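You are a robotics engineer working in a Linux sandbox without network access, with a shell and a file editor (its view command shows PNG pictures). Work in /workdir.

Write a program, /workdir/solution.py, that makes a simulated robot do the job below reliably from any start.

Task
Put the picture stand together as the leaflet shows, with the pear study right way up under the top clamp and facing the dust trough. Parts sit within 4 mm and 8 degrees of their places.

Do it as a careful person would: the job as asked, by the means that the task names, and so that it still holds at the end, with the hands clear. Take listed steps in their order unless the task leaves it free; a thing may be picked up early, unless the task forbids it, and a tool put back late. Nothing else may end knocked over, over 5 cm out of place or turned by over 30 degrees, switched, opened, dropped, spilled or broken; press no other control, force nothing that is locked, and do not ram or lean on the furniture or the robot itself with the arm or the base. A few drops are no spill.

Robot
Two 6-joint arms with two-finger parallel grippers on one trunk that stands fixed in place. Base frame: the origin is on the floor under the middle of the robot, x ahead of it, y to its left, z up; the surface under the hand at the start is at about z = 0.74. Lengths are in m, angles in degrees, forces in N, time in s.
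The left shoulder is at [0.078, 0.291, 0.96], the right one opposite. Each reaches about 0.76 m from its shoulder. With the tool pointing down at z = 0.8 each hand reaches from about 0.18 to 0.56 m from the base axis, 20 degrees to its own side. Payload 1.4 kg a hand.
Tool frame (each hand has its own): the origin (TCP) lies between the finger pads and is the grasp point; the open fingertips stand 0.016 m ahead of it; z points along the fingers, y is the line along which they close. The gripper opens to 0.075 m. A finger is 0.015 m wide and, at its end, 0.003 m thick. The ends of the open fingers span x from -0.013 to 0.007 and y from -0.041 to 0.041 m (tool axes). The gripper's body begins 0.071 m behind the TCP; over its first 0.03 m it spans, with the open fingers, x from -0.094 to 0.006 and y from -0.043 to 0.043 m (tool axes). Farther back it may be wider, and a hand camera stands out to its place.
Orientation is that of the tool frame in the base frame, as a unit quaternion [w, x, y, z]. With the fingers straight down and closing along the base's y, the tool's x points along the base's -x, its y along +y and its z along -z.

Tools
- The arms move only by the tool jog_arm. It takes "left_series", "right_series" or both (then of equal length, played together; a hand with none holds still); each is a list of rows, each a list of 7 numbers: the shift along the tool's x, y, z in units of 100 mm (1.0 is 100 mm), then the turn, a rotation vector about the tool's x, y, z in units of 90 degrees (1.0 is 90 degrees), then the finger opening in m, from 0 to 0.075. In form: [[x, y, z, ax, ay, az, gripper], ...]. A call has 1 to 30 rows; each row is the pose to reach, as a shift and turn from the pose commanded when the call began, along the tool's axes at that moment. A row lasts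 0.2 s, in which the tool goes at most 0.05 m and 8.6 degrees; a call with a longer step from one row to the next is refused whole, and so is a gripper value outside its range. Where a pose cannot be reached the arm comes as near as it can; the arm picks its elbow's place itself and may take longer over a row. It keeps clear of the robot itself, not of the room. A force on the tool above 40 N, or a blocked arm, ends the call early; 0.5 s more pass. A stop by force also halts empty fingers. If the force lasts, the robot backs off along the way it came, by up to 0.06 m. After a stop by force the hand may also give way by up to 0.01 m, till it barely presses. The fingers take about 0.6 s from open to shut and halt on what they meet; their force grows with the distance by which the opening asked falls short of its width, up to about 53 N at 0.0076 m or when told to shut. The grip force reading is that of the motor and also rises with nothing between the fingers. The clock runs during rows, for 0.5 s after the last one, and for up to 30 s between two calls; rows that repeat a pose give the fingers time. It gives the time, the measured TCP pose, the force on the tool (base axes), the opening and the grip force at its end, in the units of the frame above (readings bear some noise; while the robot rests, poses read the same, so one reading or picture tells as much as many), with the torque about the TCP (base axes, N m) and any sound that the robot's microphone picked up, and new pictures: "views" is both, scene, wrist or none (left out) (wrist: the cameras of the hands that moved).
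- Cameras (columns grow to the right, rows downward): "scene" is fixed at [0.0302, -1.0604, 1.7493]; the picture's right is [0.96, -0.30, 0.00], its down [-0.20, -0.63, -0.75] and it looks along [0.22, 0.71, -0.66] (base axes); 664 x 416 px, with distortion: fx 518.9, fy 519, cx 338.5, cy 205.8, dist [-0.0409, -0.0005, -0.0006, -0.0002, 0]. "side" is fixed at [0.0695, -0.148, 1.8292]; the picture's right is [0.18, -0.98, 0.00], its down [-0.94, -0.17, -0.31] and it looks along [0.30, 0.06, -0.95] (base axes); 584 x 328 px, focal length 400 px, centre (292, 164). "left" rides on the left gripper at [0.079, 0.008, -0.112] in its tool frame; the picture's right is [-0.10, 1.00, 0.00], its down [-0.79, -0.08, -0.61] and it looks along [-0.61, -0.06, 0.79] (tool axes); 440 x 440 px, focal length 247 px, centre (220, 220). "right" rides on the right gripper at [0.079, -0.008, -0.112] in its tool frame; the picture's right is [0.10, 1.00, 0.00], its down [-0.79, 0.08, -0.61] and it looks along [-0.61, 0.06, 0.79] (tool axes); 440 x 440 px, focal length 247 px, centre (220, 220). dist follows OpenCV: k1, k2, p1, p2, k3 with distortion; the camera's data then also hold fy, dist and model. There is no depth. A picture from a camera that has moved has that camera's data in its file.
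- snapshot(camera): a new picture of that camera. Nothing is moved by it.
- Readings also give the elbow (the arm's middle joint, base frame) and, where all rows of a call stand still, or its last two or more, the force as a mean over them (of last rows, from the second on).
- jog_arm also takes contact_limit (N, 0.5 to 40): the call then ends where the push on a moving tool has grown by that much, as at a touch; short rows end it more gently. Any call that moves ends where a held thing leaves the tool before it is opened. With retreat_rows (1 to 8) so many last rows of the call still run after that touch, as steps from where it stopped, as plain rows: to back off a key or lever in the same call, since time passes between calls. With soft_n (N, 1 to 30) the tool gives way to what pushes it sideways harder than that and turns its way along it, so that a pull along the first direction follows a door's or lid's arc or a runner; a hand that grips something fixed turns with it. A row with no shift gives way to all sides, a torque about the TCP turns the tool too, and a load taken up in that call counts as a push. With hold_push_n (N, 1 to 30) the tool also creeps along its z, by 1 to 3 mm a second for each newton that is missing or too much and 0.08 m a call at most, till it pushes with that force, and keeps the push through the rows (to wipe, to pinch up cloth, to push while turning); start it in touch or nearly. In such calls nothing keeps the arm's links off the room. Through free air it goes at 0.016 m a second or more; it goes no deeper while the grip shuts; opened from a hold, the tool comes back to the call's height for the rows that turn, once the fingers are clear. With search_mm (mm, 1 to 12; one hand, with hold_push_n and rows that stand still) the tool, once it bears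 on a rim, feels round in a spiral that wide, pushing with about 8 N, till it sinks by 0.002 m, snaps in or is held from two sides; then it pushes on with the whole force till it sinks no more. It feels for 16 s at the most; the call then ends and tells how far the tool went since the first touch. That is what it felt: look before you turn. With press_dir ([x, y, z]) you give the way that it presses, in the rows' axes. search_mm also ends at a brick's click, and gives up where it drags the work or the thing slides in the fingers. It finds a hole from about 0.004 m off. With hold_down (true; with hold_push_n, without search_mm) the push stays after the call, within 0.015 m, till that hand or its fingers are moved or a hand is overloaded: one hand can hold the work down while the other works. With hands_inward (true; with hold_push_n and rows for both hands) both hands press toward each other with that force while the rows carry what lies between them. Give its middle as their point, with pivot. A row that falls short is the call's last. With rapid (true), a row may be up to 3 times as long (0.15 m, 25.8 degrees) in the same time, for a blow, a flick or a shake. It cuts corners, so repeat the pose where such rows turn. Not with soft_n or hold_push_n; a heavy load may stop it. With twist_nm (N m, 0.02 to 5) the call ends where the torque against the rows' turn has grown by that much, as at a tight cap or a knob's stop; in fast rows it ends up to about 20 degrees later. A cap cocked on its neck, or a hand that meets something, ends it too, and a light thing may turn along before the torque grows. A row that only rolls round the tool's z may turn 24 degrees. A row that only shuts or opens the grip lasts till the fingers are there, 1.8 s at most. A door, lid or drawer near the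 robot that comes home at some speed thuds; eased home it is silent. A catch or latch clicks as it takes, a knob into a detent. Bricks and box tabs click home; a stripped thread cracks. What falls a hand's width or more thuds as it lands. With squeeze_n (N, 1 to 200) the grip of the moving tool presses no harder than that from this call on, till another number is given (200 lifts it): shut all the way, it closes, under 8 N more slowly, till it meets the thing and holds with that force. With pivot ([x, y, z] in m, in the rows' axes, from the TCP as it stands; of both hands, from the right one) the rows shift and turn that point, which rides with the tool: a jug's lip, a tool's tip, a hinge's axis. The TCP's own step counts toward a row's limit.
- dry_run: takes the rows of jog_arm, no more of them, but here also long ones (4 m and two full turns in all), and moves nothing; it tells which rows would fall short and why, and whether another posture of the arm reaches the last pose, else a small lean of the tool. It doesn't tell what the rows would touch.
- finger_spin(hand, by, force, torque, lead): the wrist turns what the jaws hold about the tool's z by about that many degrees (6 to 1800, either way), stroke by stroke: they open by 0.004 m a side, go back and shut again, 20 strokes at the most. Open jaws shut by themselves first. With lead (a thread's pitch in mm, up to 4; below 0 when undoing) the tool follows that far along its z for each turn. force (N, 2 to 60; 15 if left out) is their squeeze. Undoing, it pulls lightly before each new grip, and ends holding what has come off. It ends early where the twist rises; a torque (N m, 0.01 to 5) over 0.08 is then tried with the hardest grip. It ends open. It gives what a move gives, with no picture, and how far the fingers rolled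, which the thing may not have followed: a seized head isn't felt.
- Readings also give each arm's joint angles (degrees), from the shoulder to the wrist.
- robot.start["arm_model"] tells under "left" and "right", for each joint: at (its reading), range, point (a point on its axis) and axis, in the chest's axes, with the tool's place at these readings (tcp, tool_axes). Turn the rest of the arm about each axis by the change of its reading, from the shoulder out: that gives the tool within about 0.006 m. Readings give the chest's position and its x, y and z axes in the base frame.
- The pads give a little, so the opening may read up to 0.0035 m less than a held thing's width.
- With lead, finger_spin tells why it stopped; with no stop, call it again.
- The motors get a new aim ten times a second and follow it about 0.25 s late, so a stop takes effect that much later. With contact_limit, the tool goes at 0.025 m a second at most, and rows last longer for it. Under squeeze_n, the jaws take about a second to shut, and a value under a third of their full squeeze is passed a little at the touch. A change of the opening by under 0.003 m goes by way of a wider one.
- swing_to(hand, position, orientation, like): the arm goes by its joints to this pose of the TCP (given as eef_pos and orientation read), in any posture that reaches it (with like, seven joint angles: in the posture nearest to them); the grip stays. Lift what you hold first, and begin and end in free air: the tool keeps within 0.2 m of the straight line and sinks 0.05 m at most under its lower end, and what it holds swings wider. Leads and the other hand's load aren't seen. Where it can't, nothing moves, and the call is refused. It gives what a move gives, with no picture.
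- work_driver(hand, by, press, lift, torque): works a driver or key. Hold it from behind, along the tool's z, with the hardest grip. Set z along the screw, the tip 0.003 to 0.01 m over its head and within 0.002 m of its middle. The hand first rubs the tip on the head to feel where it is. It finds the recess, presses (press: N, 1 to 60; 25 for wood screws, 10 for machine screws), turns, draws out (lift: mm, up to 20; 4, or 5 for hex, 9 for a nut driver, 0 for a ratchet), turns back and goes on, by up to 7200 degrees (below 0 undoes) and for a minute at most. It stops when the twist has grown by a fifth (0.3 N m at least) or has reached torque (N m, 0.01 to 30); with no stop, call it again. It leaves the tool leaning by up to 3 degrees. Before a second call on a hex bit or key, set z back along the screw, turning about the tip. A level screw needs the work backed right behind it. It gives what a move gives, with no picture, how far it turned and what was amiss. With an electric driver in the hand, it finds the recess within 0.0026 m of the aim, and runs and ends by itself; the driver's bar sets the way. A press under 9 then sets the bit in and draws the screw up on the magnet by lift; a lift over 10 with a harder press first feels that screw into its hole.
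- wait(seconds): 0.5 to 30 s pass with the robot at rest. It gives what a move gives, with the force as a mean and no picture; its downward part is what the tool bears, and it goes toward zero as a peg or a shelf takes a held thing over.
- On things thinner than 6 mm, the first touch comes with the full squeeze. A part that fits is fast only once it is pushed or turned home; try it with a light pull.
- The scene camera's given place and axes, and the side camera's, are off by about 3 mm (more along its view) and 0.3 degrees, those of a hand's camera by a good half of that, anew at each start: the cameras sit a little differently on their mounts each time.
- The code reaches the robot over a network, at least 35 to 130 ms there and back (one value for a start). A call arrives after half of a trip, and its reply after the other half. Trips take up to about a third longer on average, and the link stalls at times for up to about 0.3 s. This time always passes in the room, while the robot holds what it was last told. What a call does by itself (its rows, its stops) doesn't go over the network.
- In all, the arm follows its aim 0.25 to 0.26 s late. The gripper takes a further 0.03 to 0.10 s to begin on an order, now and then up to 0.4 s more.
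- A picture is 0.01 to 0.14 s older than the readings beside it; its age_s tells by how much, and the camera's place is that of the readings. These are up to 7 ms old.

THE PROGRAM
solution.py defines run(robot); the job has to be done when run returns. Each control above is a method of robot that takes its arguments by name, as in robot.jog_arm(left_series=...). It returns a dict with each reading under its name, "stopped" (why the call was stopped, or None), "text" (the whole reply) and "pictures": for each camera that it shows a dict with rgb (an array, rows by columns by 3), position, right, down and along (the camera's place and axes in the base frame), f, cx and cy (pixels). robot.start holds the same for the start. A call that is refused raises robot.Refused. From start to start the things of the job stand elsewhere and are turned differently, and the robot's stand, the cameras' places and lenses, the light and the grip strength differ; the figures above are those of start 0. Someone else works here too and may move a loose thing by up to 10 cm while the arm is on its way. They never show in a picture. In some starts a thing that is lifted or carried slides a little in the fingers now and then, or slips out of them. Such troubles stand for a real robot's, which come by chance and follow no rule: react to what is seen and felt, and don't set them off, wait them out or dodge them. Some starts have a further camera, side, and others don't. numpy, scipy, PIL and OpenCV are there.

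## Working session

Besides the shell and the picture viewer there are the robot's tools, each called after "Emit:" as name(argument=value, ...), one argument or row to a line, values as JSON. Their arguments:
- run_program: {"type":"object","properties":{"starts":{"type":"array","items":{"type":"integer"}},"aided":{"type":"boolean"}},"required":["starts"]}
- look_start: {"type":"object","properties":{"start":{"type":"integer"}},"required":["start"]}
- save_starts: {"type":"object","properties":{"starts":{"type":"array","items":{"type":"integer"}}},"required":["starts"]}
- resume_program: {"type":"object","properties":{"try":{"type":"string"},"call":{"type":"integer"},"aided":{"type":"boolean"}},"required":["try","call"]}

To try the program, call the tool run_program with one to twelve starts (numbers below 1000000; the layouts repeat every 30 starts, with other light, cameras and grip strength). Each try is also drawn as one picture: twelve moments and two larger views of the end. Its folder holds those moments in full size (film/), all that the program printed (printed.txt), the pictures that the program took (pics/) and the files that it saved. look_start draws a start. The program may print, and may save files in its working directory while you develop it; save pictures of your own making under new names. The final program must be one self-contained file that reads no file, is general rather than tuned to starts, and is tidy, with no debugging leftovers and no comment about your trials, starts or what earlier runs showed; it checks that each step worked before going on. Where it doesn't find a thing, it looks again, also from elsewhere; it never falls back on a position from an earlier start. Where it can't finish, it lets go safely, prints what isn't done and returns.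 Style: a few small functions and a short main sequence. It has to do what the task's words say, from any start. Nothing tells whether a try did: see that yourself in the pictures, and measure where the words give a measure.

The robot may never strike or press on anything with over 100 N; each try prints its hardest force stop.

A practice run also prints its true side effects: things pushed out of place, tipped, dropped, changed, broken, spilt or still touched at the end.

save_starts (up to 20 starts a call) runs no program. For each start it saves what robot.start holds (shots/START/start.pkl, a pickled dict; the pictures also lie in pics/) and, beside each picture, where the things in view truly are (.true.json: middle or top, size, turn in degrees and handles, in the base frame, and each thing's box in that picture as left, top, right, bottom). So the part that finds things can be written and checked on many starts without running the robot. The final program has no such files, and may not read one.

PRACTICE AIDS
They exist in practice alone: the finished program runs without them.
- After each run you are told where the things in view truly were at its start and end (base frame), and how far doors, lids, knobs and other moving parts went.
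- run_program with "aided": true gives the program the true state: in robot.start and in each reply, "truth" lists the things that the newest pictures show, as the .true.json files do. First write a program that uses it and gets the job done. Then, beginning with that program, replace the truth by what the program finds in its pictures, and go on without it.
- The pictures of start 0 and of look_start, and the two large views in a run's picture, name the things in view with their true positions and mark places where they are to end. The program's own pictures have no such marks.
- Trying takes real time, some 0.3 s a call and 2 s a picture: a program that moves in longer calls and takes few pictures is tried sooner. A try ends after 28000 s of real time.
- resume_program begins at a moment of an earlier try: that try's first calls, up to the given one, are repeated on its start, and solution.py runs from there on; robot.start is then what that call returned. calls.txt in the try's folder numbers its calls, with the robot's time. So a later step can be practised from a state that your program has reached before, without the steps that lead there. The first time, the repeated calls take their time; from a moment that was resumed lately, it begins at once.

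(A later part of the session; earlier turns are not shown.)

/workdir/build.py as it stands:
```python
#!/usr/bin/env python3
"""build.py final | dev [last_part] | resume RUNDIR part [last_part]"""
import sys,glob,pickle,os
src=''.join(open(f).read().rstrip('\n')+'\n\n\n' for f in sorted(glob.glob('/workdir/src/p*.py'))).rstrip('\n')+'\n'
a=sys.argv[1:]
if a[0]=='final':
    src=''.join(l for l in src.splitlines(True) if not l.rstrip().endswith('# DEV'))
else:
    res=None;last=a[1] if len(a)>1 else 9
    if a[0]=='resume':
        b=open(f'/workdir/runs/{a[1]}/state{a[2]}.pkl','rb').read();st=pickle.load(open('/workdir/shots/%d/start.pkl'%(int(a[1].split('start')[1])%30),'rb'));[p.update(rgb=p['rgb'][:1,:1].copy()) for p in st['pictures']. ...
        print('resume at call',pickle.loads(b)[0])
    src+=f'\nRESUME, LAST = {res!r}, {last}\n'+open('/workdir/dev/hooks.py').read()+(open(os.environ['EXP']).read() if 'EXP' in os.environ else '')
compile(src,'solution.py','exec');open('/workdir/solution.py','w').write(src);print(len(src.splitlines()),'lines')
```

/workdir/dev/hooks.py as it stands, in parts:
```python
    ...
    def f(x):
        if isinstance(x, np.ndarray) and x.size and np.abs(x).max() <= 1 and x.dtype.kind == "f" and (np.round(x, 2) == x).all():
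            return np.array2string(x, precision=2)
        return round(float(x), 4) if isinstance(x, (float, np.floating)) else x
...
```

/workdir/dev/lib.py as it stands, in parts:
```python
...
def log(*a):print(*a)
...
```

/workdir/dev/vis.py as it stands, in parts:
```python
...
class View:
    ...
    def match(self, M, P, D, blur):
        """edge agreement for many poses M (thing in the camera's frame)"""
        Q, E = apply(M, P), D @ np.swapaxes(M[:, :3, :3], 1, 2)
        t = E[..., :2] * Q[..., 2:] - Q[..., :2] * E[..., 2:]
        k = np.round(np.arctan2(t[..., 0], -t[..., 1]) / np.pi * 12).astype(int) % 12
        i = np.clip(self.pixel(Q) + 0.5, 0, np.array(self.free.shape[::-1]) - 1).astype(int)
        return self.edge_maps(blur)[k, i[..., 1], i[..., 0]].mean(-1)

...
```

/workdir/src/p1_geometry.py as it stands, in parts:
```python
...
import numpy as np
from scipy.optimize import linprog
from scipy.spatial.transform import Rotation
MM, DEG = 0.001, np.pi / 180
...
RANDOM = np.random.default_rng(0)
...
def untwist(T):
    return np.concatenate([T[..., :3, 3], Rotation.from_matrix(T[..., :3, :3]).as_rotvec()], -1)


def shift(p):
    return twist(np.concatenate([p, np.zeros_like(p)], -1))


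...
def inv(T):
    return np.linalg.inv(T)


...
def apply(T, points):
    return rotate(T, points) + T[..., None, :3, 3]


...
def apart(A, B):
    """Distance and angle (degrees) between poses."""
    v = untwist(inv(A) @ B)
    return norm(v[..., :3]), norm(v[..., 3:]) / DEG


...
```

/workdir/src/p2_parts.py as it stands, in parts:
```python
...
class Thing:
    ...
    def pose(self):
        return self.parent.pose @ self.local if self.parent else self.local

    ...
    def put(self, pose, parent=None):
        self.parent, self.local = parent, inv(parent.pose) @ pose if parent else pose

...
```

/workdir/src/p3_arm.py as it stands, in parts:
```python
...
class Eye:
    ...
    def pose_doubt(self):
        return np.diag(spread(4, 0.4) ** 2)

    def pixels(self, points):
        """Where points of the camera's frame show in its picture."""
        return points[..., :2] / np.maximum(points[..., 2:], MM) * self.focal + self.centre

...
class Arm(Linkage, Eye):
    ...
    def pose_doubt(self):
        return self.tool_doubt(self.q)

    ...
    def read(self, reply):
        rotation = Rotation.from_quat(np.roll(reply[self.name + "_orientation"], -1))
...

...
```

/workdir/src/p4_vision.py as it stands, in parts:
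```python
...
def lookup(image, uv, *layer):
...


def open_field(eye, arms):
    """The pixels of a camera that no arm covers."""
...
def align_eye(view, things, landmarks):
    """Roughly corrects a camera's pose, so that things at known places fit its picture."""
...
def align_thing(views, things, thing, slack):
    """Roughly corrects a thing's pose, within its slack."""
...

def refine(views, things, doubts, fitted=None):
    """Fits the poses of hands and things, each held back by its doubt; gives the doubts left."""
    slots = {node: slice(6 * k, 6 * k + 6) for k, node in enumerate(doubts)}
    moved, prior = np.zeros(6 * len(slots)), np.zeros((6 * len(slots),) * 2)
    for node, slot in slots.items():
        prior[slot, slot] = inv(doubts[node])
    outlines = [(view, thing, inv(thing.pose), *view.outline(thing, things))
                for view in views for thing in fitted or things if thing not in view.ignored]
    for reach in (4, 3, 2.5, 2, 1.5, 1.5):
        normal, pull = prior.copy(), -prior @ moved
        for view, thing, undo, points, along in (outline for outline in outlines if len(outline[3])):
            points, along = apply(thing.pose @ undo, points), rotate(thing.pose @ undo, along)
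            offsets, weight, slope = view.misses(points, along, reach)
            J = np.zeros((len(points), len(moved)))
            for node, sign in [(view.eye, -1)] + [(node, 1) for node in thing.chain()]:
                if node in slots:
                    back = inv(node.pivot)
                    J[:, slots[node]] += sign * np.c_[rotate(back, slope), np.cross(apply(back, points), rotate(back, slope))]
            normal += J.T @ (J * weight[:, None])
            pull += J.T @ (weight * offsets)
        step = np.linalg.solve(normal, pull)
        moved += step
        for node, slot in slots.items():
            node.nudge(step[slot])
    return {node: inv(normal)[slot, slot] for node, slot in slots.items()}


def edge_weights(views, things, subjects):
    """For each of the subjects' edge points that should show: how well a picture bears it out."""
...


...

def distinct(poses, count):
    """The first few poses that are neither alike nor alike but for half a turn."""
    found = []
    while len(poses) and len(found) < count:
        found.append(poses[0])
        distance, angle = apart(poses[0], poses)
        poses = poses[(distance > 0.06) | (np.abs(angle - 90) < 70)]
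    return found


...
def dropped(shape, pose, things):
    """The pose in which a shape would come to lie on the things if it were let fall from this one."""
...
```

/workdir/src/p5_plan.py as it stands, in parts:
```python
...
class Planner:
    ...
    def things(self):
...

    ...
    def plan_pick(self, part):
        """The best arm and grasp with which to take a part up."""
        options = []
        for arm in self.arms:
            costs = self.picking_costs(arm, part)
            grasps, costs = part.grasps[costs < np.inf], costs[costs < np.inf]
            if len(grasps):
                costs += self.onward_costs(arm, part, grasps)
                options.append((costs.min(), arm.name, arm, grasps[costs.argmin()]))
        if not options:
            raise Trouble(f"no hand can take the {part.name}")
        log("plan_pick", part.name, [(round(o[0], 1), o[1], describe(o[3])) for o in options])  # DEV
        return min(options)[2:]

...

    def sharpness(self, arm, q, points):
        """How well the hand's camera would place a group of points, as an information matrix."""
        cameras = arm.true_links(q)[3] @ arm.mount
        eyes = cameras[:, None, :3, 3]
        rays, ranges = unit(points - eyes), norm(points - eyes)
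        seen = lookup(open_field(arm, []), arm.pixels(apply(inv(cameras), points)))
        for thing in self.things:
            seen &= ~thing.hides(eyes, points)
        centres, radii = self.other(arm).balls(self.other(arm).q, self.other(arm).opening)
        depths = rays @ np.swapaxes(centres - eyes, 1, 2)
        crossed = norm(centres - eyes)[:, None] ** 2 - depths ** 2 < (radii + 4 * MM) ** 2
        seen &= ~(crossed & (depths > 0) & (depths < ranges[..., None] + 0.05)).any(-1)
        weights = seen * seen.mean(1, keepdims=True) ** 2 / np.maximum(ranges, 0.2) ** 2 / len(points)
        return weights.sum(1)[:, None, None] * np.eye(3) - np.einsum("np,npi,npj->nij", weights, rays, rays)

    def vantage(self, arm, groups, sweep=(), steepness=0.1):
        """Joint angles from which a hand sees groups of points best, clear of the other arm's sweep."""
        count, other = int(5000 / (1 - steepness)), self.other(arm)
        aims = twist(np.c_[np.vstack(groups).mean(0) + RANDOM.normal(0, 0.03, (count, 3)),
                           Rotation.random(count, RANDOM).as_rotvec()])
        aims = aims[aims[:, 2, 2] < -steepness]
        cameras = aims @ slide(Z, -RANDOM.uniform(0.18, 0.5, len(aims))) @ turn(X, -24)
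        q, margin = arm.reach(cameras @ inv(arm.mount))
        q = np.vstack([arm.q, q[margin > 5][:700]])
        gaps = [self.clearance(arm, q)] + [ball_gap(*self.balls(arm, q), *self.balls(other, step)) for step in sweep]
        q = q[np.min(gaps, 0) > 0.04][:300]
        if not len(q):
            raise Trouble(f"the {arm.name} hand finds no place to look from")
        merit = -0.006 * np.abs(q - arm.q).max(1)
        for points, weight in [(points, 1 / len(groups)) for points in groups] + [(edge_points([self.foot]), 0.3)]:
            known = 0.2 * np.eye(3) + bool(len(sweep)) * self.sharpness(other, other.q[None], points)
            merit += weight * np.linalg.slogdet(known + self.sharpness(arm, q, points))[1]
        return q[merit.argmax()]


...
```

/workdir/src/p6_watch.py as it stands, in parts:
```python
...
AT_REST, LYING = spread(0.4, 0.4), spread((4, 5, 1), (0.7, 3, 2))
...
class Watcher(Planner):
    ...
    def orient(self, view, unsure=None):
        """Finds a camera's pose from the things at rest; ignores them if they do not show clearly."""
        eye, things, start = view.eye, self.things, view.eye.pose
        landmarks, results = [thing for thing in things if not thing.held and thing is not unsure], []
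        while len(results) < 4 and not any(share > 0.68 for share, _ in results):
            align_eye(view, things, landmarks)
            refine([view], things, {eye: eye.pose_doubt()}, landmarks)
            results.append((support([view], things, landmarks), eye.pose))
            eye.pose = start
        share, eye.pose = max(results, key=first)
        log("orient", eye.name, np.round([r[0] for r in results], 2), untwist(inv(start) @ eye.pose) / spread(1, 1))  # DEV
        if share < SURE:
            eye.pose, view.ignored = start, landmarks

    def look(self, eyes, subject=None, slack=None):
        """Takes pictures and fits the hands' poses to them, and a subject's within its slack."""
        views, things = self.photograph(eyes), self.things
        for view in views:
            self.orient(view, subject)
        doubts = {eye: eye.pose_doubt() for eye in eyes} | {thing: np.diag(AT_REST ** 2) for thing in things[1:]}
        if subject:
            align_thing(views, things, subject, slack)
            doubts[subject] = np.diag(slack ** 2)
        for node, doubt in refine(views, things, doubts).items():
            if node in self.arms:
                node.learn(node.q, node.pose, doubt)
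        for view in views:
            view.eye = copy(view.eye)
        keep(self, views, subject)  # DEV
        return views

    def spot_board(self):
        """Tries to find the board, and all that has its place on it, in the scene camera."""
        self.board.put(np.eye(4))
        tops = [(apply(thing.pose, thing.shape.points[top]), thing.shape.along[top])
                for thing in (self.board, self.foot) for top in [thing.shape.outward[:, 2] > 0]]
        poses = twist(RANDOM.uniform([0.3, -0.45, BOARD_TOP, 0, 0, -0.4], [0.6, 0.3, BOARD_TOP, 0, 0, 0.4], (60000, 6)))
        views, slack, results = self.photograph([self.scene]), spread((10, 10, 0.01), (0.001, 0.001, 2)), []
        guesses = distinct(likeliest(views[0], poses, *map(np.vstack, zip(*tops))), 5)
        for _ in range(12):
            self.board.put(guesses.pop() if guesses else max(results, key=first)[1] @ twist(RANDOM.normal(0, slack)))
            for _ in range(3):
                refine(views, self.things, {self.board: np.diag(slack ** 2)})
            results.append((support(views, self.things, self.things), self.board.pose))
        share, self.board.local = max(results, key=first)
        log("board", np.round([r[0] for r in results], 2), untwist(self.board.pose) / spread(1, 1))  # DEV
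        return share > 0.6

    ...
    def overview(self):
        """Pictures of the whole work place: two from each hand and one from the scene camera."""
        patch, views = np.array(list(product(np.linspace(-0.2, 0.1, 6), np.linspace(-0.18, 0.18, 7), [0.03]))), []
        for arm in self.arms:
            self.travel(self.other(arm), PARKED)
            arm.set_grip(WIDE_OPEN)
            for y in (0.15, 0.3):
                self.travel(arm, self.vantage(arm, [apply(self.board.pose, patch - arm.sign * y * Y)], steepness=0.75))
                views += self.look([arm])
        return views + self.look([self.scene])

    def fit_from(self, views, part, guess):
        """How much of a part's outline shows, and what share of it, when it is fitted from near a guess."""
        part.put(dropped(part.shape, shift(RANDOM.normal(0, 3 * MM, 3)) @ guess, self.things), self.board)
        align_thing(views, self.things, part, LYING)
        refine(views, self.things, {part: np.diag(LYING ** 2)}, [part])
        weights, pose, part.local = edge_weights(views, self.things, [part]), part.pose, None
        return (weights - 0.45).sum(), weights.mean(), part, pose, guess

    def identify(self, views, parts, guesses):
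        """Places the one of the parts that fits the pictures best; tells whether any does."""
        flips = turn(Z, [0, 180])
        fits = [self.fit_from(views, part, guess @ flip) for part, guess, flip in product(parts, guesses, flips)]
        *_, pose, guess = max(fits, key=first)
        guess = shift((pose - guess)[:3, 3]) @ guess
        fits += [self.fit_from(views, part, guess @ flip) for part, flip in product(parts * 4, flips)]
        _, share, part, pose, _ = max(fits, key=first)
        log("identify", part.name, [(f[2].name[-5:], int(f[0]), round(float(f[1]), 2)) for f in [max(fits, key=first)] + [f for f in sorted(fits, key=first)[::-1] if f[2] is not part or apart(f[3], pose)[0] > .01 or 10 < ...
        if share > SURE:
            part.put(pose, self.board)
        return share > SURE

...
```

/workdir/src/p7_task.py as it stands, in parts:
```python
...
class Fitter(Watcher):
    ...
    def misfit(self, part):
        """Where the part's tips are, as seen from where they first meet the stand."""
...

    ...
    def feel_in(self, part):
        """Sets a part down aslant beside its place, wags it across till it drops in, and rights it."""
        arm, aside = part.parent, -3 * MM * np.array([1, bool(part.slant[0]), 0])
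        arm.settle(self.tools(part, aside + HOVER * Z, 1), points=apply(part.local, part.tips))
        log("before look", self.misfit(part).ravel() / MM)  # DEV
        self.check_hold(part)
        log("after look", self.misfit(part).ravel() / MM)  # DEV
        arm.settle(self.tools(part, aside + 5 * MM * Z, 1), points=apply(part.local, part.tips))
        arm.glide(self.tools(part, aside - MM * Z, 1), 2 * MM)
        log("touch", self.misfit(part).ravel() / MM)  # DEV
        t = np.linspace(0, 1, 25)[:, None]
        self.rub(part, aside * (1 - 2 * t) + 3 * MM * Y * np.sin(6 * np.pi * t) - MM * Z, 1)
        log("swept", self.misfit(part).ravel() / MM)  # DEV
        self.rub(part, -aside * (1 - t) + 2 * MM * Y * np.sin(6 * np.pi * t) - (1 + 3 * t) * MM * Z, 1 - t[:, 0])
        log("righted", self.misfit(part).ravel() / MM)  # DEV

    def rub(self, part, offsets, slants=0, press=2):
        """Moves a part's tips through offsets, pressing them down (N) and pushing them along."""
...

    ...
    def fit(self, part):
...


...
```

Emit:
run_program(
  starts=[29,7,10,16],
  aided=true,
)

```text
start 29: the program ran to its end; ended at 181 s after 102 calls; force stops 0; side effects: none; picture: runs/013_start29/film.png
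truly, at the start (base frame, m): square upright middle [0.518, 0.16, 0.864], turned -90.0 degrees; square upright middle [0.518, 0.07, 0.864], turned -90.0 degrees; grooved ledge middle [0.313, 0.11, 0.768], turned -90.0 degrees; small pear study middle [0.493, -0.415, 0.819], turned -90.0 degrees; top clamp middle [0.413, 0.11, 0.768], turned -90.0 degrees; dust trough middle [0.354, -0.498, 0.761], turned -13.0 degrees; picture stand work board middle [0.413, -0.15, 0.76], turned -90.0 degrees; stand foot middle [0.433, -0.15, 0.779], turned -90.0 degrees
truly, at the end (base frame, m): square upright middle [0.463, -0.065, 0.882], turned -90.0 degrees; square upright middle [0.462, -0.235, 0.882], turned -90.0 degrees; grooved ledge middle [0.313, 0.11, 0.768], turned -90.0 degrees; small pear study middle [0.493, -0.415, 0.819], turned -90.0 degrees; top clamp middle [0.413, 0.11, 0.768], turned -90.0 degrees; dust trough middle [0.354, -0.498, 0.761], turned -13.0 degrees; stand foot middle [0.433, -0.15, 0.779], turned -90.0 degrees; picture stand work board middle [0.413, -0.15, 0.76], turned -90.0 degrees; leaflet middle [0.731, -0.145, 0.873], turned -81.0 degrees

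start 7: the program ran to its end; ended at 200 s after 98 calls; force stops 0; side effects: none; picture: runs/013_start7/film.png
truly, at the start (base frame, m): square upright middle [0.568, 0.16, 0.864], turned -90.0 degrees; square upright middle [0.568, 0.07, 0.864], turned -90.0 degrees; grooved ledge middle [0.363, 0.11, 0.768], turned -90.0 degrees; small pear study middle [0.543, -0.415, 0.819], turned -90.0 degrees; top clamp middle [0.463, 0.11, 0.768], turned -90.0 degrees; dust trough middle [0.353, -0.418, 0.761], turned 81.0 degrees; stand foot middle [0.483, -0.15, 0.779], turned -90.0 degrees; picture stand work board middle [0.463, -0.15, 0.76], turned -90.0 degrees
truly, at the end (base frame, m): square upright middle [0.513, -0.065, 0.882], turned -90.0 degrees; square upright middle [0.513, -0.235, 0.882], turned -90.0 degrees; grooved ledge middle [0.363, 0.11, 0.768], turned -90.0 degrees; small pear study middle [0.543, -0.415, 0.819], turned -90.0 degrees; top clamp middle [0.463, 0.11, 0.768], turned -90.0 degrees; dust trough middle [0.353, -0.418, 0.761], turned 81.0 degrees; stand foot middle [0.483, -0.15, 0.779], turned -90.0 degrees; picture stand work board middle [0.463, -0.15, 0.76], turned -90.0 degrees; leaflet middle [0.744, -0.218, 0.873], turned -87.0 degrees

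start 10: the program ran to its end; ended at 185 s after 100 calls; force stops 0; side effects: none; picture: runs/013_start10/film.png
truly, at the start (base frame, m): square upright middle [0.518, 0.06, 0.864], turned -90.0 degrees; square upright middle [0.518, -0.03, 0.864], turned -90.0 degrees; grooved ledge middle [0.295, -0.049, 0.767], turned -85.0 degrees; small pear study middle [0.493, -0.515, 0.819], turned -90.0 degrees; top clamp middle [0.413, 0.01, 0.768], turned -90.0 degrees; dust trough middle [0.372, -0.568, 0.761], turned -113.0 degrees; picture stand work board middle [0.413, -0.25, 0.76], turned -90.0 degrees; stand foot middle [0.433, -0.25, 0.779], turned -90.0 degrees
truly, at the end (base frame, m): square upright middle [0.463, -0.165, 0.882], turned 180.0 degrees; square upright middle [0.463, -0.335, 0.882], turned -90.0 degrees; grooved ledge middle [0.295, -0.049, 0.767], turned -85.0 degrees; small pear study middle [0.493, -0.515, 0.819], turned -90.0 degrees; top clamp middle [0.413, 0.01, 0.768], turned -90.0 degrees; dust trough middle [0.372, -0.568, 0.761], turned -113.0 degrees; stand foot middle [0.433, -0.25, 0.779], turned -90.0 degrees; picture stand work board middle [0.413, -0.25, 0.76], turned -90.0 degrees; leaflet middle [0.689, -0.243, 0.873], turned -91.0 degrees

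start 16: the program ran to its end; ended at 216 s after 116 calls; force stops 0; side effects: none; picture: runs/013_start16/film.png
truly, at the start (base frame, m): square upright middle [0.518, 0.26, 0.864], turned -90.0 degrees; square upright middle [0.518, 0.17, 0.864], turned -90.0 degrees; grooved ledge middle [0.258, -0.029, 0.759], turned -82.0 degrees; small pear study middle [0.493, -0.315, 0.819], turned -90.0 degrees; top clamp middle [0.413, 0.21, 0.768], turned -90.0 degrees; dust trough middle [0.306, -0.33, 0.761], turned 74.0 degrees; stand foot middle [0.433, -0.05, 0.779], turned -90.0 degrees; picture stand work board middle [0.413, -0.05, 0.76], turned -90.0 degrees
truly, at the end (base frame, m): square upright middle [0.463, 0.035, 0.882], turned -90.0 degrees; square upright middle [0.462, -0.135, 0.882], turned -90.0 degrees; grooved ledge middle [0.258, -0.029, 0.759], turned -82.0 degrees; small pear study middle [0.493, -0.315, 0.819], turned -90.0 degrees; top clamp middle [0.413, 0.21, 0.768], turned -90.0 degrees; dust trough middle [0.306, -0.33, 0.761], turned 74.0 degrees; stand foot middle [0.433, -0.05, 0.779], turned -90.0 degrees; picture stand work board middle [0.413, -0.05, 0.76], turned -90.0 degrees; leaflet middle [0.684, -0.14, 0.873], turned -89.0 degrees
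```

```bash
cd /workdir; sed -i 's/\[(round(o\[0\], 1), o\[1\]/[(round(float(o[0]), 1), o[1]/' src/p5_plan.py; cut -c1-150 runs/013_start29/log.txt | head -70; for s in 7 10 16; do echo; grep -E "touch|swept|righted|seen|seated|in hand|STOP|SOUND|end" runs/013_start$s/log.txt| cut -c1-120; done
```

```text
[2 1s] board [0.17 0.27 0.24 0.21 0.76 0.41 0.76 0.76 0.48 0.45 0.41 0.48] [ 412.4 -153.3  750.0   -0.0   -0.0   -0.0]
[7 12s] orient left [0.66 0.67 0.67 0.66] [-0.8  6.1  0.9 -1.4  2.9 -0.8]
[7 12s] look 1 ['left'] None
[10 16s] orient left [0.72] [-0.5 -2.6 -0.2  0.3 -0.1  0.1]
[10 16s] look 2 ['left'] None
[16 31s] orient right [0.83] [16.4  8.6  0.7 -2.7  1.6 -0.5]
[16 31s] look 3 ['right'] None
[19 34s] orient right [0.85] [-1.0 -2.4 -1.1  0.4  0.2 -0.2]
[19 34s] look 4 ['right'] None
[21 35s] orient scene [0.84] [ 2.9  4.1  0.1  0.2 -0.2  0.0]
[21 35s] look 5 ['scene'] None
[21 35s] identify dust trough [('rough', 263, 0.76), ('clamp', 91, 0.65), ('ledge', 81, 0.56)]
[21 35s] identify ledge [('ledge', 191, 0.71), ('clamp', 103, 0.67), ('clamp', 99, 0.67)]
[21 35s] identify top clamp [('clamp', 73, 0.58), ('clamp', 64, 0.59), ('clamp', 61, 0.59)]
[21 35s] look 6 ['left', 'left', 'right', 'right', 'scene'] None
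[21 35s] ========= right upright state 21 real 64
[21 35s] plan_pick right upright [(np.float64(2.7), 'left', 'pad[0, 0, 55] z[0.87, 0.0, -0.5] x[-0.5, 0.0, -0.87]'), (np.float64(2.3), 'right', 'pad[0
[26 62s] orient right [0.74] [14.5 -1.6  0.6 -0.1  0.3 -0.8]
[26 62s] look 7 ['right'] ('right upright', [0.77])
[30 67s] grasp error [-0.8  1.1 -0.9 -0.3 -0.1 -0.0]
[31 68s] closed 0.0171 [-0.9 -0.1 -0.5  0.2 -0.3 -0.2]
[32 70s] ========= right upright state 32 real 97
[32 70s] placing cost 1.729
[38 84s] orient left [0.66 0.66 0.67 0.67] [ 1.6 -3.2 -1.1 -0.2  0.0  0.2]
[38 84s] orient right [0.80] [ 9.8  7.6 -2.1 -0.4  0.2  0.4]
[38 84s] look 8 ['left', 'right'] ('right upright', [0.59, 0.64])
[38 84s] in hand [ 0.1 -1.0 -0.3 -0.3  0.6 -0.2] 0.0171
[41 87s] before look [-1.8 -2.6 10.7]
[44 88s] orient left [0.79] [0.1 0.1 0.3 0.1 0.0 0.0]
[44 88s] orient right [0.78] [ 0.3 -1.1  0.3  0.1 -0.1  0.1]
[44 88s] look 9 ['left', 'right'] ('right upright', [0.56, 0.71])
[44 88s] in hand [ 0.1 -1.0 -0.3 -0.0  0.5 -0.1] 0.0171
[44 88s] after look [-1.2 -3.8 10.4]
[49 94s] touch [-1.8 -1.0  0.2]
[50 100s] swept [-0.3  1.5 -5.3]
[51 106s] righted [-0.5  1.8 -3.9]
[54 107s] orient left [0.80] [ 0.0  0.2 -0.1  0.0  0.1  0.1]
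[54 107s] orient right [0.80] [-0.1 -1.8 -0.3  0.3 -0.1  0.1]
[54 107s] look 10 ['left', 'right'] ('right upright', [0.63, 0.72])
[54 107s] in hand [-0.0 -0.8  0.6  0.1  0.6 -0.1] 0.0171
[54 107s] seen [ 0.3  0.1 -3.7] [-0.2 -0.1  0.1]
[56 110s] down [ 0.5 -0.6  1.6] short -0.1243
[62 114s] orient left [0.81] [ 0.3 -0.3 -0.1  0.0  0.0 -0.0]
[62 114s] orient right [0.77] [ 0.4  0.4  0.1 -0.0 -0.1  0.1]
[62 114s] look 11 ['left', 'right'] ('right upright', [0.61, 0.74])
[62 114s] seated [ 0.5  0.1 -0.5 -0.1 -0.3  0.4] foot [20.0  0.5 -0.6  0.0  0.1 -0.2]
[62 114s] ========= left upright state 62 real 203
[62 114s] plan_pick left upright [(np.float64(2.2), 'left', 'pad[0, 0, 55] z[0.87, 0.0, -0.5] x[-0.5, 0.0, -0.87]'), (np.float64(2.3), 'right', 'pad[0
[67 129s] orient left [0.67 0.68] [-0.3 -3.7 -1.4  0.6 -0.3 -0.3]
[67 129s] look 12 ['left'] ('left upright', [0.82])
[71 134s] grasp error [ 1.2  0.7  0.3 -0.0  0.5  0.2]
[72 135s] closed 0.0174 [0.9 0.4 0.3 0.1 0.4 0.1]
[73 137s] ========= left upright state 73 real 218
[73 137s] placing cost 1.6226
[79 151s] orient left [0.69] [-0.6  0.7  1.6  0.1 -0.2 -0.0]
[79 151s] orient right [0.76] [ 2.3 -2.0 -3.6  0.1  0.5  0.5]
[79 151s] look 13 ['left', 'right'] ('left upright', [0.49, 0.79])
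[79 151s] in hand [ 1.2  2.0 -3.3  0.3 -1.2 -0.1] 0.0174
[81 154s] before look [-3.7 -2.9  8.9]
[84 155s] orient left [0.71] [ 0.8 -1.5 -0.5  0.1 -0.0  0.1]
[84 155s] orient right [0.77] [-0.0  0.0  0.0  0.0  0.0 -0.1]
[84 155s] look 14 ['left', 'right'] ('left upright', [0.48, 0.77])
[84 155s] in hand [ 1.5  1.5 -3.4 -0.0 -1.1  0.2] 0.0174
[84 155s] after look [-5.3 -4.4  8.6]
[89 160s] touch [-2.0 -4.2  1.5]
[90 166s] swept [-0.3  1.3 -7.4]
[91 172s] righted [-3.3 -0.5 -7.8]
[94 173s] orient left [0.73] [-1.5  0.9  1.6 -0.0 -0.2 -0.2]
[94 173s] orient right [0.80] [-0.0  0.3 -0.1  0.0 -0.0  0.0]
[94 173s] look 15 ['left', 'right'] ('left upright', [0.5, 0.8])

[39 107s] in hand [ 1.2  1.0 -2.5 -0.2  0.3  0.1] 0.017
[46 113s] in hand [ 1.1  1.0 -2.6 -0.2  0.3  0.0] 0.017
[49 117s] touch [-2.0 -3.1  0.3]
[50 123s] swept [-2.0  1.3 -7.5]
[51 129s] righted [-1.9  1.4 -8.0]
[54 130s] in hand [ 0.3  1.3 -2.6 -0.2  0.3 -0.2] 0.017
[54 130s] seen [-0.2 -0.2 -6.4] [-0.4  0.3  0.2]
[62 138s] seated [-0.1 -0.2  2.6  0.2 -0.0  0.3] foot [19.6  0.6 -0.6 -0.1 -0.0  0.0]
[77 170s] in hand [3.2 0.5 0.1 0.1 0.1 0.0] 0.0172
[83 176s] in hand [ 3.2  0.4 -0.9 -0.1 -0.5  0.1] 0.0172
[85 179s] touch [-2.3 -5.3  1.8]
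[86 184s] swept [ 2.0  2.9 -6.0]
[87 190s] righted [-0.9  0.2 -8.1]
[90 191s] in hand [ 0.6  0.3 -1.5 -0.2  0.5 -0.0] 0.0172
[90 191s] seen [ 0.1  0.4 -5.7] [ 0.2  1.5 -0.2]
[98 200s] seated [ 0.6  0.4  2.2 -0.0  0.9  0.7] foot [19.4  0.1 -0.6  0.0 -0.3 -0.0]
[98 200s] end cpu 30.9769 real 273.7939

[37 88s] in hand [-0.3  0.7 -1.2 -0.4 -0.7  0.1] 0.0173
[43 93s] in hand [-0.9  1.0 -1.8 -0.2 -0.5 -0.1] 0.0173
[48 99s] touch [-3.3 -3.3  0.2]
[49 105s] swept [-1.2  1.8 -5.6]
[50 111s] righted [-1.4  1.3 -5.2]
[53 112s] in hand [-0.3  0.9 -0.9 -0.3 -0.5 -0.1] 0.0173
[53 112s] seen [-0.2  0.1 -6.7] [ 0.1  0.1 -0.1]
[61 120s] seated [-0.1  0.4  0.9 -0.0  0.2  2.6] foot [20.2  0.4 -0.4  0.0 -0.0 -0.2]
[76 152s] in hand [ 3.0 -0.1 -1.9 -0.1 -0.1 -0.4] 0.0171
[83 159s] in hand [ 4.1 -0.0 -0.7  0.1 -0.3 -0.1] 0.0171
[87 164s] touch [-2.4  1.5  2.3]
[88 170s] swept [ 2.0  2.4 -9.0]
[89 176s] righted [  3.1   1.7 -17.0]
[92 177s] in hand [ 3.4 -0.2 -0.4 -0.1 -0.2 -0.0] 0.0171
[92 177s] seen [ -0.0   0.3 -16.8] [ 0.0  0.8 -0.1]
[100 184s] seated [-0.3 -0.1 -0.2  0.2  0.3  0.1] foot [19.9  0.4 -0.5 -0.2 -0.0 -0.1]
[100 184s] end cpu 28.1463 real 271.4904

[38 91s] in hand [ 1.9  1.0 -1.1 -0.1  0.9  0.0] 0.0171
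[45 98s] in hand [ 2.6  0.8 -1.5  0.1  0.1  0.2] 0.017
[48 102s] touch [-2.6 -3.9  3.7]
[49 108s] swept [ 2.1  2.6 -3.7]
[50 114s] righted [-1.7  0.9 -2.5]
[53 115s] in hand [ 1.9  0.8 -2.1 -0.2  0.7 -0.1] 0.017
[53 115s] seen [-0.8  0.7 -1.1] [0.1 0.8 0.3]
[60 122s] in hand [ 0.2  0.8 -3.2 -0.0  0.4  0.0] 0.017
[65 128s] touch [-1.1 -5.3  6.8]
[66 134s] swept [ 1.3  1.9 -5.9]
[67 140s] righted [-2.2 -0.4 -6.5]
[70 141s] in hand [-0.9  1.0 -3.8  0.3  0.4 -0.2] 0.017
[70 141s] seen [-0.1 -0.1 -4.6] [-0.7  0.6 -0.3]
[78 150s] seated [-0.0 -0.1  1.1 -0.0 -0.1  1.1] foot [19.4  0.7 -0.2  0.1 -0.1 -0.1]
[95 186s] in hand [ 0.3  0.9 -2.8  0.1  0.3 -0.4] 0.0171
[100 190s] in hand [ 0.5  0.8 -2.3  0.2  0.5 -0.2] 0.0171
[103 194s] touch [-0.9 -4.2  1.2]
[104 200s] swept [-0.2  1.7 -7.8]
[105 206s] righted [-1.5  0.9 -9.9]
[108 207s] in hand [-0.0  0.7 -1.8  0.2  0.5 -0.1] 0.0171
[108 207s] seen [ 0.2  0.5 -9.7] [ 0.1  0.4 -0.7]
[116 215s] seated [ 0.3 -0.3  0.9 -0.2  0.2 -1.0] foot [19.7  0.6 -0.4  0.1 -0.1 -0.0]
[116 215s] end cpu 29.0898 real 293.5045
```

```bash
cd /workdir && cat > dev/v.py <<'E'
"""v.py RUN n [n...] : contact sheet of looks"""
import sys,cv2,numpy as np
run=sys.argv[1];ims=[cv2.imread(f'/workdir/runs/{run}/look{int(n):03d}.jpg') for n in sys.argv[2:]]
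W=max(i.shape[1] for i in ims);rows=[];row=[]
W=max(W,1760)
for i in ims:
    if sum(r.shape[1] for r in row)+i.shape[1]>W:rows.append(row);row=[]
    row.append(i)
rows.append(row)
pad=lambda i,h,w:cv2.copyMakeBorder(i,0,h-i.shape[0],0,w-i.shape[1],0)
rows=[np.hstack([pad(i,max(j.shape[0] for j in r),i.shape[1]) for i in r]) for r in rows]
im=np.vstack([pad(r,r.shape[0],W)[:int(r.shape[0]*.8)] for r in rows]);k=min(1,1700/W,1300/im.shape[0])
cv2.imwrite('/workdir/pics/a.png',cv2.resize(im,None,fx=k,fy=k,interpolation=cv2.INTER_AREA))
E
grep identify runs/013*/log.txt | cut -c6-150; ./py dev/v.py 013_start29 6
```

```text
013_start10/log.txt:[21 39s] identify ledge [('ledge', 261, 0.71), ('rough', 190, 0.7), ('rough', 183, 0.69)]
013_start10/log.txt:[21 39s] identify top clamp [('clamp', 244, 0.8), ('clamp', 197, 0.74), ('clamp', 197, 0.74)]
013_start10/log.txt:[21 39s] identify dust trough [('rough', 189, 0.7), ('rough', 28, 0.52), ('rough', 27, 0.52)]
013_start16/log.txt:[21 42s] identify ledge [('ledge', 369, 0.8), ('clamp', 207, 0.76), ('rough', 204, 0.71)]
013_start16/log.txt:[21 42s] identify dust trough [('rough', 204, 0.77), ('clamp', 140, 0.72), ('clamp', 111, 0.67)]
013_start16/log.txt:[21 42s] identify top clamp [('clamp', 206, 0.84), ('clamp', 165, 0.77), ('clamp', 165, 0.77)]
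013_start29/log.txt:[21 35s] identify dust trough [('rough', 263, 0.76), ('clamp', 91, 0.65), ('ledge', 81, 0.56)]
013_start29/log.txt:[21 35s] identify ledge [('ledge', 191, 0.71), ('clamp', 103, 0.67), ('clamp', 99, 0.67)]
013_start29/log.txt:[21 35s] identify top clamp [('clamp', 73, 0.58), ('clamp', 64, 0.59), ('clamp', 61, 0.59)]
013_start7/log.txt:[23 56s] identify ledge [('ledge', 304, 0.73), ('rough', 251, 0.75), ('rough', 248, 0.74)]
013_start7/log.txt:[23 56s] identify top clamp [('clamp', 342, 0.85), ('clamp', 270, 0.77), ('clamp', 270, 0.77)]
013_start7/log.txt:[23 56s] identify dust trough [('rough', 251, 0.75), ('rough', 132, 0.59), ('rough', 103, 0.56)]
```

View /workdir/pics/a.png

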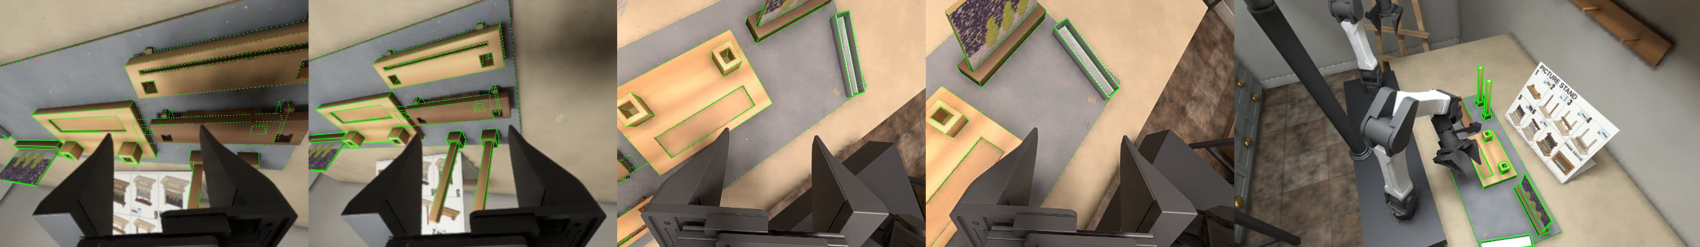

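```bash
cd /workdir && python3 - <<'E'
p='src/p4_vision.py';s=open(p).read()
s=s.replace('''def refine(views, things, doubts, fitted=None):
    """Fits the poses of hands and things, each held back by its doubt; gives the doubts left."""
    slots = {node: slice(6 * k, 6 * k + 6) for k, node in enumerate(doubts)}
    moved, prior = np.zeros(6 * len(slots)), np.zeros((6 * len(slots),) * 2)
    for node, slot in slots.items():
        prior[slot, slot] = inv(doubts[node])
''','''def refine(views, things, priors, fitted=None):
    """Fits hands and things, each drawn to a prior pose as far as its doubt says; gives the doubts left."""
    slots = {node: slice(6 * k, 6 * k + 6) for k, node in enumerate(priors)}
    moved = np.hstack([untwist(inv(node.pivot) @ node.pose @ inv(pose) @ node.pivot) for node, (pose, _) in priors.items()])
    prior = inv(block_diag(*(doubt for _, doubt in priors.values())))
''')
s=s.replace('''def distinct(''','''def match(views, things, thing, guess, slack):
    """Fits a thing from a guess; gives how much of its outline then shows, what share, and its pose."""
    thing.put(guess, thing.parent)
    align_thing(views, things, thing, slack)
    refine(views, things, {thing: (guess, np.diag(slack ** 2))}, [thing])
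    weights = edge_weights(views, things, [thing])
    return (weights - 0.45).sum(), weights.mean(), thing.pose


def distinct(''')
open(p,'w').write(s)
p='src/p1_geometry.py';s=open(p).read()
s=s.replace('from scipy.optimize','from scipy.linalg import block_diag\nfrom scipy.optimize')
open(p,'w').write(s)

p='src/p6_watch.py';s=open(p).read()
s=s.replace('''            align_eye(view, things, landmarks)
            refine([view], things, {eye: eye.pose_doubt()}, landmarks)''','''            align_eye(view, things, landmarks)
            refine([view], things, {eye: (start, eye.pose_doubt())}, landmarks)''')
s=s.replace('''        for view in views:
            self.orient(view, subject)
        doubts = {eye: eye.pose_doubt() for eye in eyes} | {thing: np.diag(AT_REST ** 2) for thing in things[1:]}
        if subject:
            align_thing(views, things, subject, slack)
            doubts[subject] = np.diag(slack ** 2)
        for node, doubt in refine(views, things, doubts).items():''','''        priors = {eye: (eye.pose, eye.pose_doubt()) for eye in eyes}
        for view in views:
            self.orient(view, subject)
        priors |= {thing: (thing.pose, np.diag(AT_REST ** 2)) for thing in things[1:]}
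        if subject:
            guess = subject.pose
            fits = [(*match(views, things, subject, guess, wider * slack), wider) for wider in (0.3, 1, 1, 3, 3)]
            *_, pose, wider = max(fits, key=lambda fit: fit[0] - 2 * fit[3])
            log("match", [(int(f[0]), round(float(f[1]), 2)) for f in fits])  # DEV
            subject.put(pose, subject.parent)
            priors[subject] = guess, np.diag((max(wider, 1) * slack) ** 2)
        for node, doubt in refine(views, things, priors).items():''')
s=s.replace('{self.board: np.diag(slack ** 2)}','{self.board: (self.board.pose, np.diag(slack ** 2))}')
a=s.index('    def fit_from(');b=s.index('    def identify(')
s=s[:a]+'''    def fit_from(self, views, part, guess):
        """Matches a missing part to the pictures, as if it had been let fall near a guess."""
        start = dropped(part.shape, guess @ shift(RANDOM.normal(0, [3 * MM, 6 * MM, 3 * MM])), self.things)
        fit, part.local = match(views, self.things + [part], part, start, LYING), None
        return *fit, part, guess

'''+s[b:]
s=s.replace("*_, pose, guess = max(fits, key=first)","*_, pose, _, guess = max(fits, key=first)").replace("_, share, part, pose, _ = max","_, share, pose, part, _ = max").replace("f[2].name","f[3].name").replace("f[2] is not part or apart(f[3], pose)[0] > .01 or 10 < apart(f[3], pose)","f[3] is not part or apart(f[2], pose)[0] > .01 or 10 < apart(f[2], pose)")
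s=s.replace("steepness=0.75","steepness=0.7")
open(p,'w').write(s)

p='src/p5_plan.py';s=open(p).read()
s=s.replace("def sharpness(self, arm, q, points):","def sharpness(self, arm, q, points, steepness=-1):")
s=s.replace("seen = lookup(open_field(arm, []), arm.pixels(apply(inv(cameras), points)))","seen = lookup(open_field(arm, []), arm.pixels(apply(inv(cameras), points))) & (rays[..., 2] < -steepness)")
s=s.replace("known + self.sharpness(arm, q, points)","known + self.sharpness(arm, q, points, steepness)").replace("steepness=0.1)","steepness=-0.2)")
open(p,'w').write(s)

p='src/p7_task.py';s=open(p).read()
s=s.replace('''        t = np.linspace(0, 1, 25)[:, None]
''','''        t = np.linspace(0, 1, 25)[:, None]
''').replace('''        self.rub(part, -aside * (1 - t) + 2 * MM * Y * np.sin(6 * np.pi * t) - (1 + 3 * t) * MM * Z, 1 - t[:, 0])
''','''        t, sunk = t[::2], max(-self.misfit(part)[:, 2].mean(), MM)
        self.rub(part, -aside * (1 - t) + MM * Y * np.sin(4 * np.pi * t) - np.minimum(sunk * (1 + t), part.depth) * Z, 1 - t[:, 0])
''')
open(p,'w').write(s)
E
./py dev/t15.py runs/012_start{0,23,6} | grep -v identify; ./build.py dev 5
```

```text
== 012_start0
 | [ 1. -0. -1.] yaw 1 tilt 18/18 | [ 1.  0. -1.] yaw -0 tilt 0/0 | [-0. -1. -2.] yaw 180 tilt 1/0 15
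== 012_start23
 | [ 3. -4.  2.] yaw 3 tilt 7/9 | [-1.  0.  0.] yaw -0 tilt 25/25 | [-1.  1.  0.] yaw -179 tilt 1/0 17
== 012_start6
 | [-1. -0. -1.] yaw -0 tilt 18/22 | [ 1.  0. -1.] yaw -0 tilt 0/0 | [-1. -0. -0.] yaw 180 tilt 1/0 16
1324 lines
```

Emit:
run_program(
  starts=[29,3,10,16],
  aided=true,
)

```text
start 29: the program ran to its end; ended at 458 s after 239 calls; force stops 0; side effects: none; picture: runs/014_start29/film.png
truly, at the start (base frame, m): square upright middle [0.518, 0.16, 0.864], turned -90.0 degrees; square upright middle [0.518, 0.07, 0.864], turned -90.0 degrees; grooved ledge middle [0.313, 0.11, 0.768], turned -90.0 degrees; small pear study middle [0.493, -0.415, 0.819], turned -90.0 degrees; top clamp middle [0.413, 0.11, 0.768], turned -90.0 degrees; dust trough middle [0.354, -0.498, 0.761], turned -13.0 degrees; picture stand work board middle [0.413, -0.15, 0.76], turned -90.0 degrees; stand foot middle [0.433, -0.15, 0.779], turned -90.0 degrees
truly, at the end (base frame, m): square upright middle [0.47, -0.081, 0.882], turned -92.0 degrees; square upright middle [0.465, -0.251, 0.882], turned -92.0 degrees; grooved ledge middle [0.426, -0.144, 0.795], turned -93.0 degrees; small pear study middle [0.493, -0.415, 0.819], turned -90.0 degrees; top clamp middle [0.413, 0.11, 0.768], turned -90.0 degrees; dust trough middle [0.354, -0.498, 0.761], turned -13.0 degrees; stand foot middle [0.438, -0.165, 0.779], turned -92.0 degrees; picture stand work board middle [0.413, -0.15, 0.76], turned -90.0 degrees; leaflet middle [0.731, -0.145, 0.873], turned -81.0 degrees
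CRASH , in find
    raise Trouble(f"the {missing[0].name} is not to be seen")
<run_path>.Trouble: the ledge is not to be seen

start 3: the program ran to its end; ended at 348 s after 190 calls; force stops 0; side effects: stand clamp is still touched; picture: runs/014_start3/film.png
truly, at the start (base frame, m): square upright middle [0.568, 0.21, 0.864], turned -90.0 degrees; square upright middle [0.568, 0.12, 0.864], turned -90.0 degrees; grooved ledge middle [0.38, 0.226, 0.767], turned -110.0 degrees; small pear study middle [0.543, -0.365, 0.819], turned -90.0 degrees; top clamp middle [0.496, 0.244, 0.768], turned 95.0 degrees; dust trough middle [0.386, -0.335, 0.761], turned 150.0 degrees; stand foot middle [0.483, -0.1, 0.779], turned -90.0 degrees; picture stand work board middle [0.463, -0.1, 0.76], turned -90.0 degrees
truly, at the end (base frame, m): square upright middle [0.521, -0.096, 0.759], turned -7.0 degrees; square upright middle [0.508, -0.268, 0.759], turned 170.0 degrees; grooved ledge middle [0.481, -0.095, 0.77], turned -89.0 degrees; small pear study middle [0.543, -0.365, 0.819], turned -90.0 degrees; top clamp middle [0.495, 0.254, 0.768], turned 103.0 degrees; dust trough middle [0.386, -0.335, 0.761], turned 150.0 degrees; stand foot middle [0.652, 0.011, 0.79], turned -91.0 degrees; picture stand work board middle [0.463, -0.1, 0.76], turned -90.0 degrees; leaflet middle [0.816, -0.101, 0.873], turned -94.0 degrees
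CRASH 195, in fit
    raise Trouble(f"the {part.name} could not be seated")
<run_path>.Trouble: the ledge could not be seated

start 10: the program ran to its end; ended at 371 s after 213 calls; force stops 0; side effects: stand shelf is still touched; picture: runs/014_start10/film.png
truly, at the start (base frame, m): square upright middle [0.518, 0.06, 0.864], turned -90.0 degrees; square upright middle [0.518, -0.03, 0.864], turned -90.0 degrees; grooved ledge middle [0.295, -0.049, 0.767], turned -85.0 degrees; small pear study middle [0.493, -0.515, 0.819], turned -90.0 degrees; top clamp middle [0.413, 0.01, 0.768], turned -90.0 degrees; dust trough middle [0.372, -0.568, 0.761], turned -113.0 degrees; picture stand work board middle [0.413, -0.25, 0.76], turned -90.0 degrees; stand foot middle [0.433, -0.25, 0.779], turned -90.0 degrees
truly, at the end (base frame, m): square upright middle [0.463, -0.165, 0.882], turned 180.0 degrees; square upright middle [0.463, -0.335, 0.882], turned -90.0 degrees; grooved ledge middle [0.443, -0.24, 1.021], turned -92.0 degrees; small pear study middle [0.493, -0.515, 0.819], turned -90.0 degrees; top clamp middle [0.413, 0.01, 0.768], turned -90.0 degrees; dust trough middle [0.372, -0.568, 0.761], turned -113.0 degrees; stand foot middle [0.433, -0.25, 0.779], turned -90.0 degrees; picture stand work board middle [0.413, -0.25, 0.76], turned -90.0 degrees; leaflet middle [0.689, -0.243, 0.873], turned -91.0 degrees
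CRASH , line 1163, in place
    raise Trouble(f"the {part.name} does not go in")
<run_path>.Trouble: the ledge does not go in

start 16: the program ran to its end; ended at 470 s after 263 calls; force stops 0; side effects: stand trough is still touched; picture: runs/014_start16/film.png
truly, at the start (base frame, m): square upright middle [0.518, 0.26, 0.864], turned -90.0 degrees; square upright middle [0.518, 0.17, 0.864], turned -90.0 degrees; grooved ledge middle [0.258, -0.029, 0.759], turned -82.0 degrees; small pear study middle [0.493, -0.315, 0.819], turned -90.0 degrees; top clamp middle [0.413, 0.21, 0.768], turned -90.0 degrees; dust trough middle [0.306, -0.33, 0.761], turned 74.0 degrees; stand foot middle [0.433, -0.05, 0.779], turned -90.0 degrees; picture stand work board middle [0.413, -0.05, 0.76], turned -90.0 degrees
truly, at the end (base frame, m): square upright middle [0.464, 0.035, 0.882], turned -90.0 degrees; square upright middle [0.463, -0.136, 0.882], turned -90.0 degrees; grooved ledge middle [0.454, -0.05, 0.818], turned -90.0 degrees; small pear study middle [0.493, -0.315, 0.819], turned -90.0 degrees; top clamp middle [0.413, 0.21, 0.768], turned -90.0 degrees; dust trough middle [0.394, -0.051, 0.791], turned 90.0 degrees; picture stand work board middle [0.413, -0.05, 0.76], turned -90.0 degrees; stand foot middle [0.433, -0.051, 0.779], turned -90.0 degrees; leaflet middle [0.684, -0.14, 0.873], turned -89.0 degrees
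CRASH  1163, in place
    raise Trouble(f"the {part.name} does not go in")
<run_path>.Trouble: the dust trough does not go in
```

```bash
cd /workdir; cat > dev/l <<'E'
#!/bin/bash
# l RUN from [to] : log without orient lines
awk -v a="$2" -v b="${3:-99999}" '{n=substr($1,2)+0; if(n>=a&&n<=b)print}' /workdir/runs/$1/log.txt | grep -vE "${X:-orient|match|before look}" | cut -c1-${W:-150}
E
chmod +x dev/l; grep "=====" runs/014*/log.txt | cut -c6-100| grep -v upright;  dev/l 014_start3 100 170
```

```text
014_start10/log.txt:[97 186s] ========= ledge state 97 real 255
014_start10/log.txt:[107 210s] ========= ledge state 107 real 283
014_start10/log.txt:[126 244s] ========= ledge state 126 real 338
014_start16/log.txt:[107 208s] ========= ledge state 107 real 274
014_start16/log.txt:[118 230s] ========= ledge state 118 real 298
014_start16/log.txt:[132 260s] ========= ledge state 132 real 345
014_start16/log.txt:[162 310s] ========= dust trough state 162 real 434
014_start16/log.txt:[176 340s] ========= dust trough state 176 real 465
014_start29/log.txt:[101 181s] ========= ledge state 101 real 250
014_start29/log.txt:[114 209s] ========= ledge state 114 real 282
014_start29/log.txt:[128 237s] ========= ledge state 128 real 328
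014_start29/log.txt:[177 310s] ========= ledge state 177 real 473
014_start3/log.txt:[100 189s] ========= ledge state 100 real 255
014_start3/log.txt:[110 210s] ========= ledge state 110 real 282
014_start3/log.txt:[123 239s] ========= ledge state 123 real 324
014_start3/log.txt:[153 283s] ========= ledge state 153 real 400
014_start3/log.txt:[162 299s] ========= ledge state 162 real 421
[100 189s] look 16 ['left', 'right'] ('left upright', [0.67, 0.77])
[100 189s] seated [ 0.0  0.1  0.6 -0.2  0.1 -0.7] foot [19.9 -0.3 -0.5  0.1 -0.3 -0.1]
[100 189s] ========= ledge state 100 real 255
[100 189s] plan_pick ledge [(16.4, 'left', 'pad[0, 0, 7] z[0.0, -0.0, -1.0] x[0.0, -1.0, 0.0]'), (8.6, 'right', 'pad[0, 0, 7] z[-0.0, 0.71, -0.71] x[0
[105 203s] look 17 ['right'] ('ledge', [0.75])
[108 207s] grasp error [-1.3  0.5 -0.5  0.1 -0.4  0.4]
[109 208s] closed 0.0495 [-1.8  0.5 -0.6 -0.0 -0.2  0.3]
[110 210s] ========= ledge state 110 real 282
[110 210s] placing cost inf
[110 210s] plan_handover ledge 7.0 pad[0, 65, 7] z[0.0, -0.97, -0.26] x[-0.0, 0.26, -0.97]
[116 224s] look 18 ['left'] ('ledge', [0.78])
[118 227s] grasp error [-0.9 -1.7 -0.2  0.0 -0.1 -0.1]
[119 228s] closed 0.0494 [-0.9 -0.5  0.0 -0.2  0.1  0.1]
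[123 239s] ========= ledge state 123 real 324
[123 239s] placing cost 5.3377
[128 249s] look 19 ['left', 'right'] ('ledge', [0.7, 0.8])
[128 249s] in hand [ 0.6 -1.1  0.8 -0.1  0.1  0.1] 0.0494
[135 255s] look 20 ['left', 'right'] ('ledge', [0.73, 0.82])
[135 255s] in hand [ 0.1 -1.9  1.1 -0.1  0.0 -0.0] 0.0494
[135 255s] after look [-2.7  1.3  1.8 -3.4  1.3  3.4]
[140 261s] touch [-2.0  0.9 -3.6 -3.1  0.9 -2.9]
[141 267s] swept [  3.4   3.6 -18.0  -0.0   3.5 -13.4]
[142 270s] righted [  0.1   4.1 -46.2  -2.9   4.0 -41.6]
[145 272s] look 21 ['left', 'right'] ('ledge', [0.71, 0.81])
[145 272s] in hand [-0.2 -2.1  2.7  0.0  0.1 -1.4] 0.0494
[145 272s] seen [ -0.1   2.5 -47.8  -3.3   2.3 -42.6] [1.7 3.2 1.1]
[147 279s] down [-1.6 -0.0 34.4 -1.8 -0.0 35.8] short 35.6543
[153 283s] look 22 ['left', 'right'] ('ledge', [0.74, 0.0])
[153 283s] seated [12.8  3.4  0.2  0.6 -0.2  7.5] foot [20.1 -0.4 -0.9 -0.1  0.4  0.3]
[153 283s] ========= ledge state 153 real 400
[153 283s] plan_pick ledge [(6.1, 'left', 'pad[0, 95, 7] z[0.0, -0.87, -0.5] x[-0.0, 0.5, -0.87]')]
[158 293s] look 23 ['left'] ('ledge', [0.86])
[160 296s] grasp error [ 0.7 -1.7 -0.5  0.4  0.1 -0.2]
[161 297s] closed 0.0514 [ 0.1 -2.7  0.6  0.8 -0.1  0.7]
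[162 299s] ========= ledge state 162 real 421
[162 299s] placing cost 4.0092
[167 313s] look 24 ['left', 'right'] ('ledge', [0.22, 0.77])
[167 313s] in hand [-10.6   1.3   9.3  -0.5  30.3   0.1] 0.0497
```

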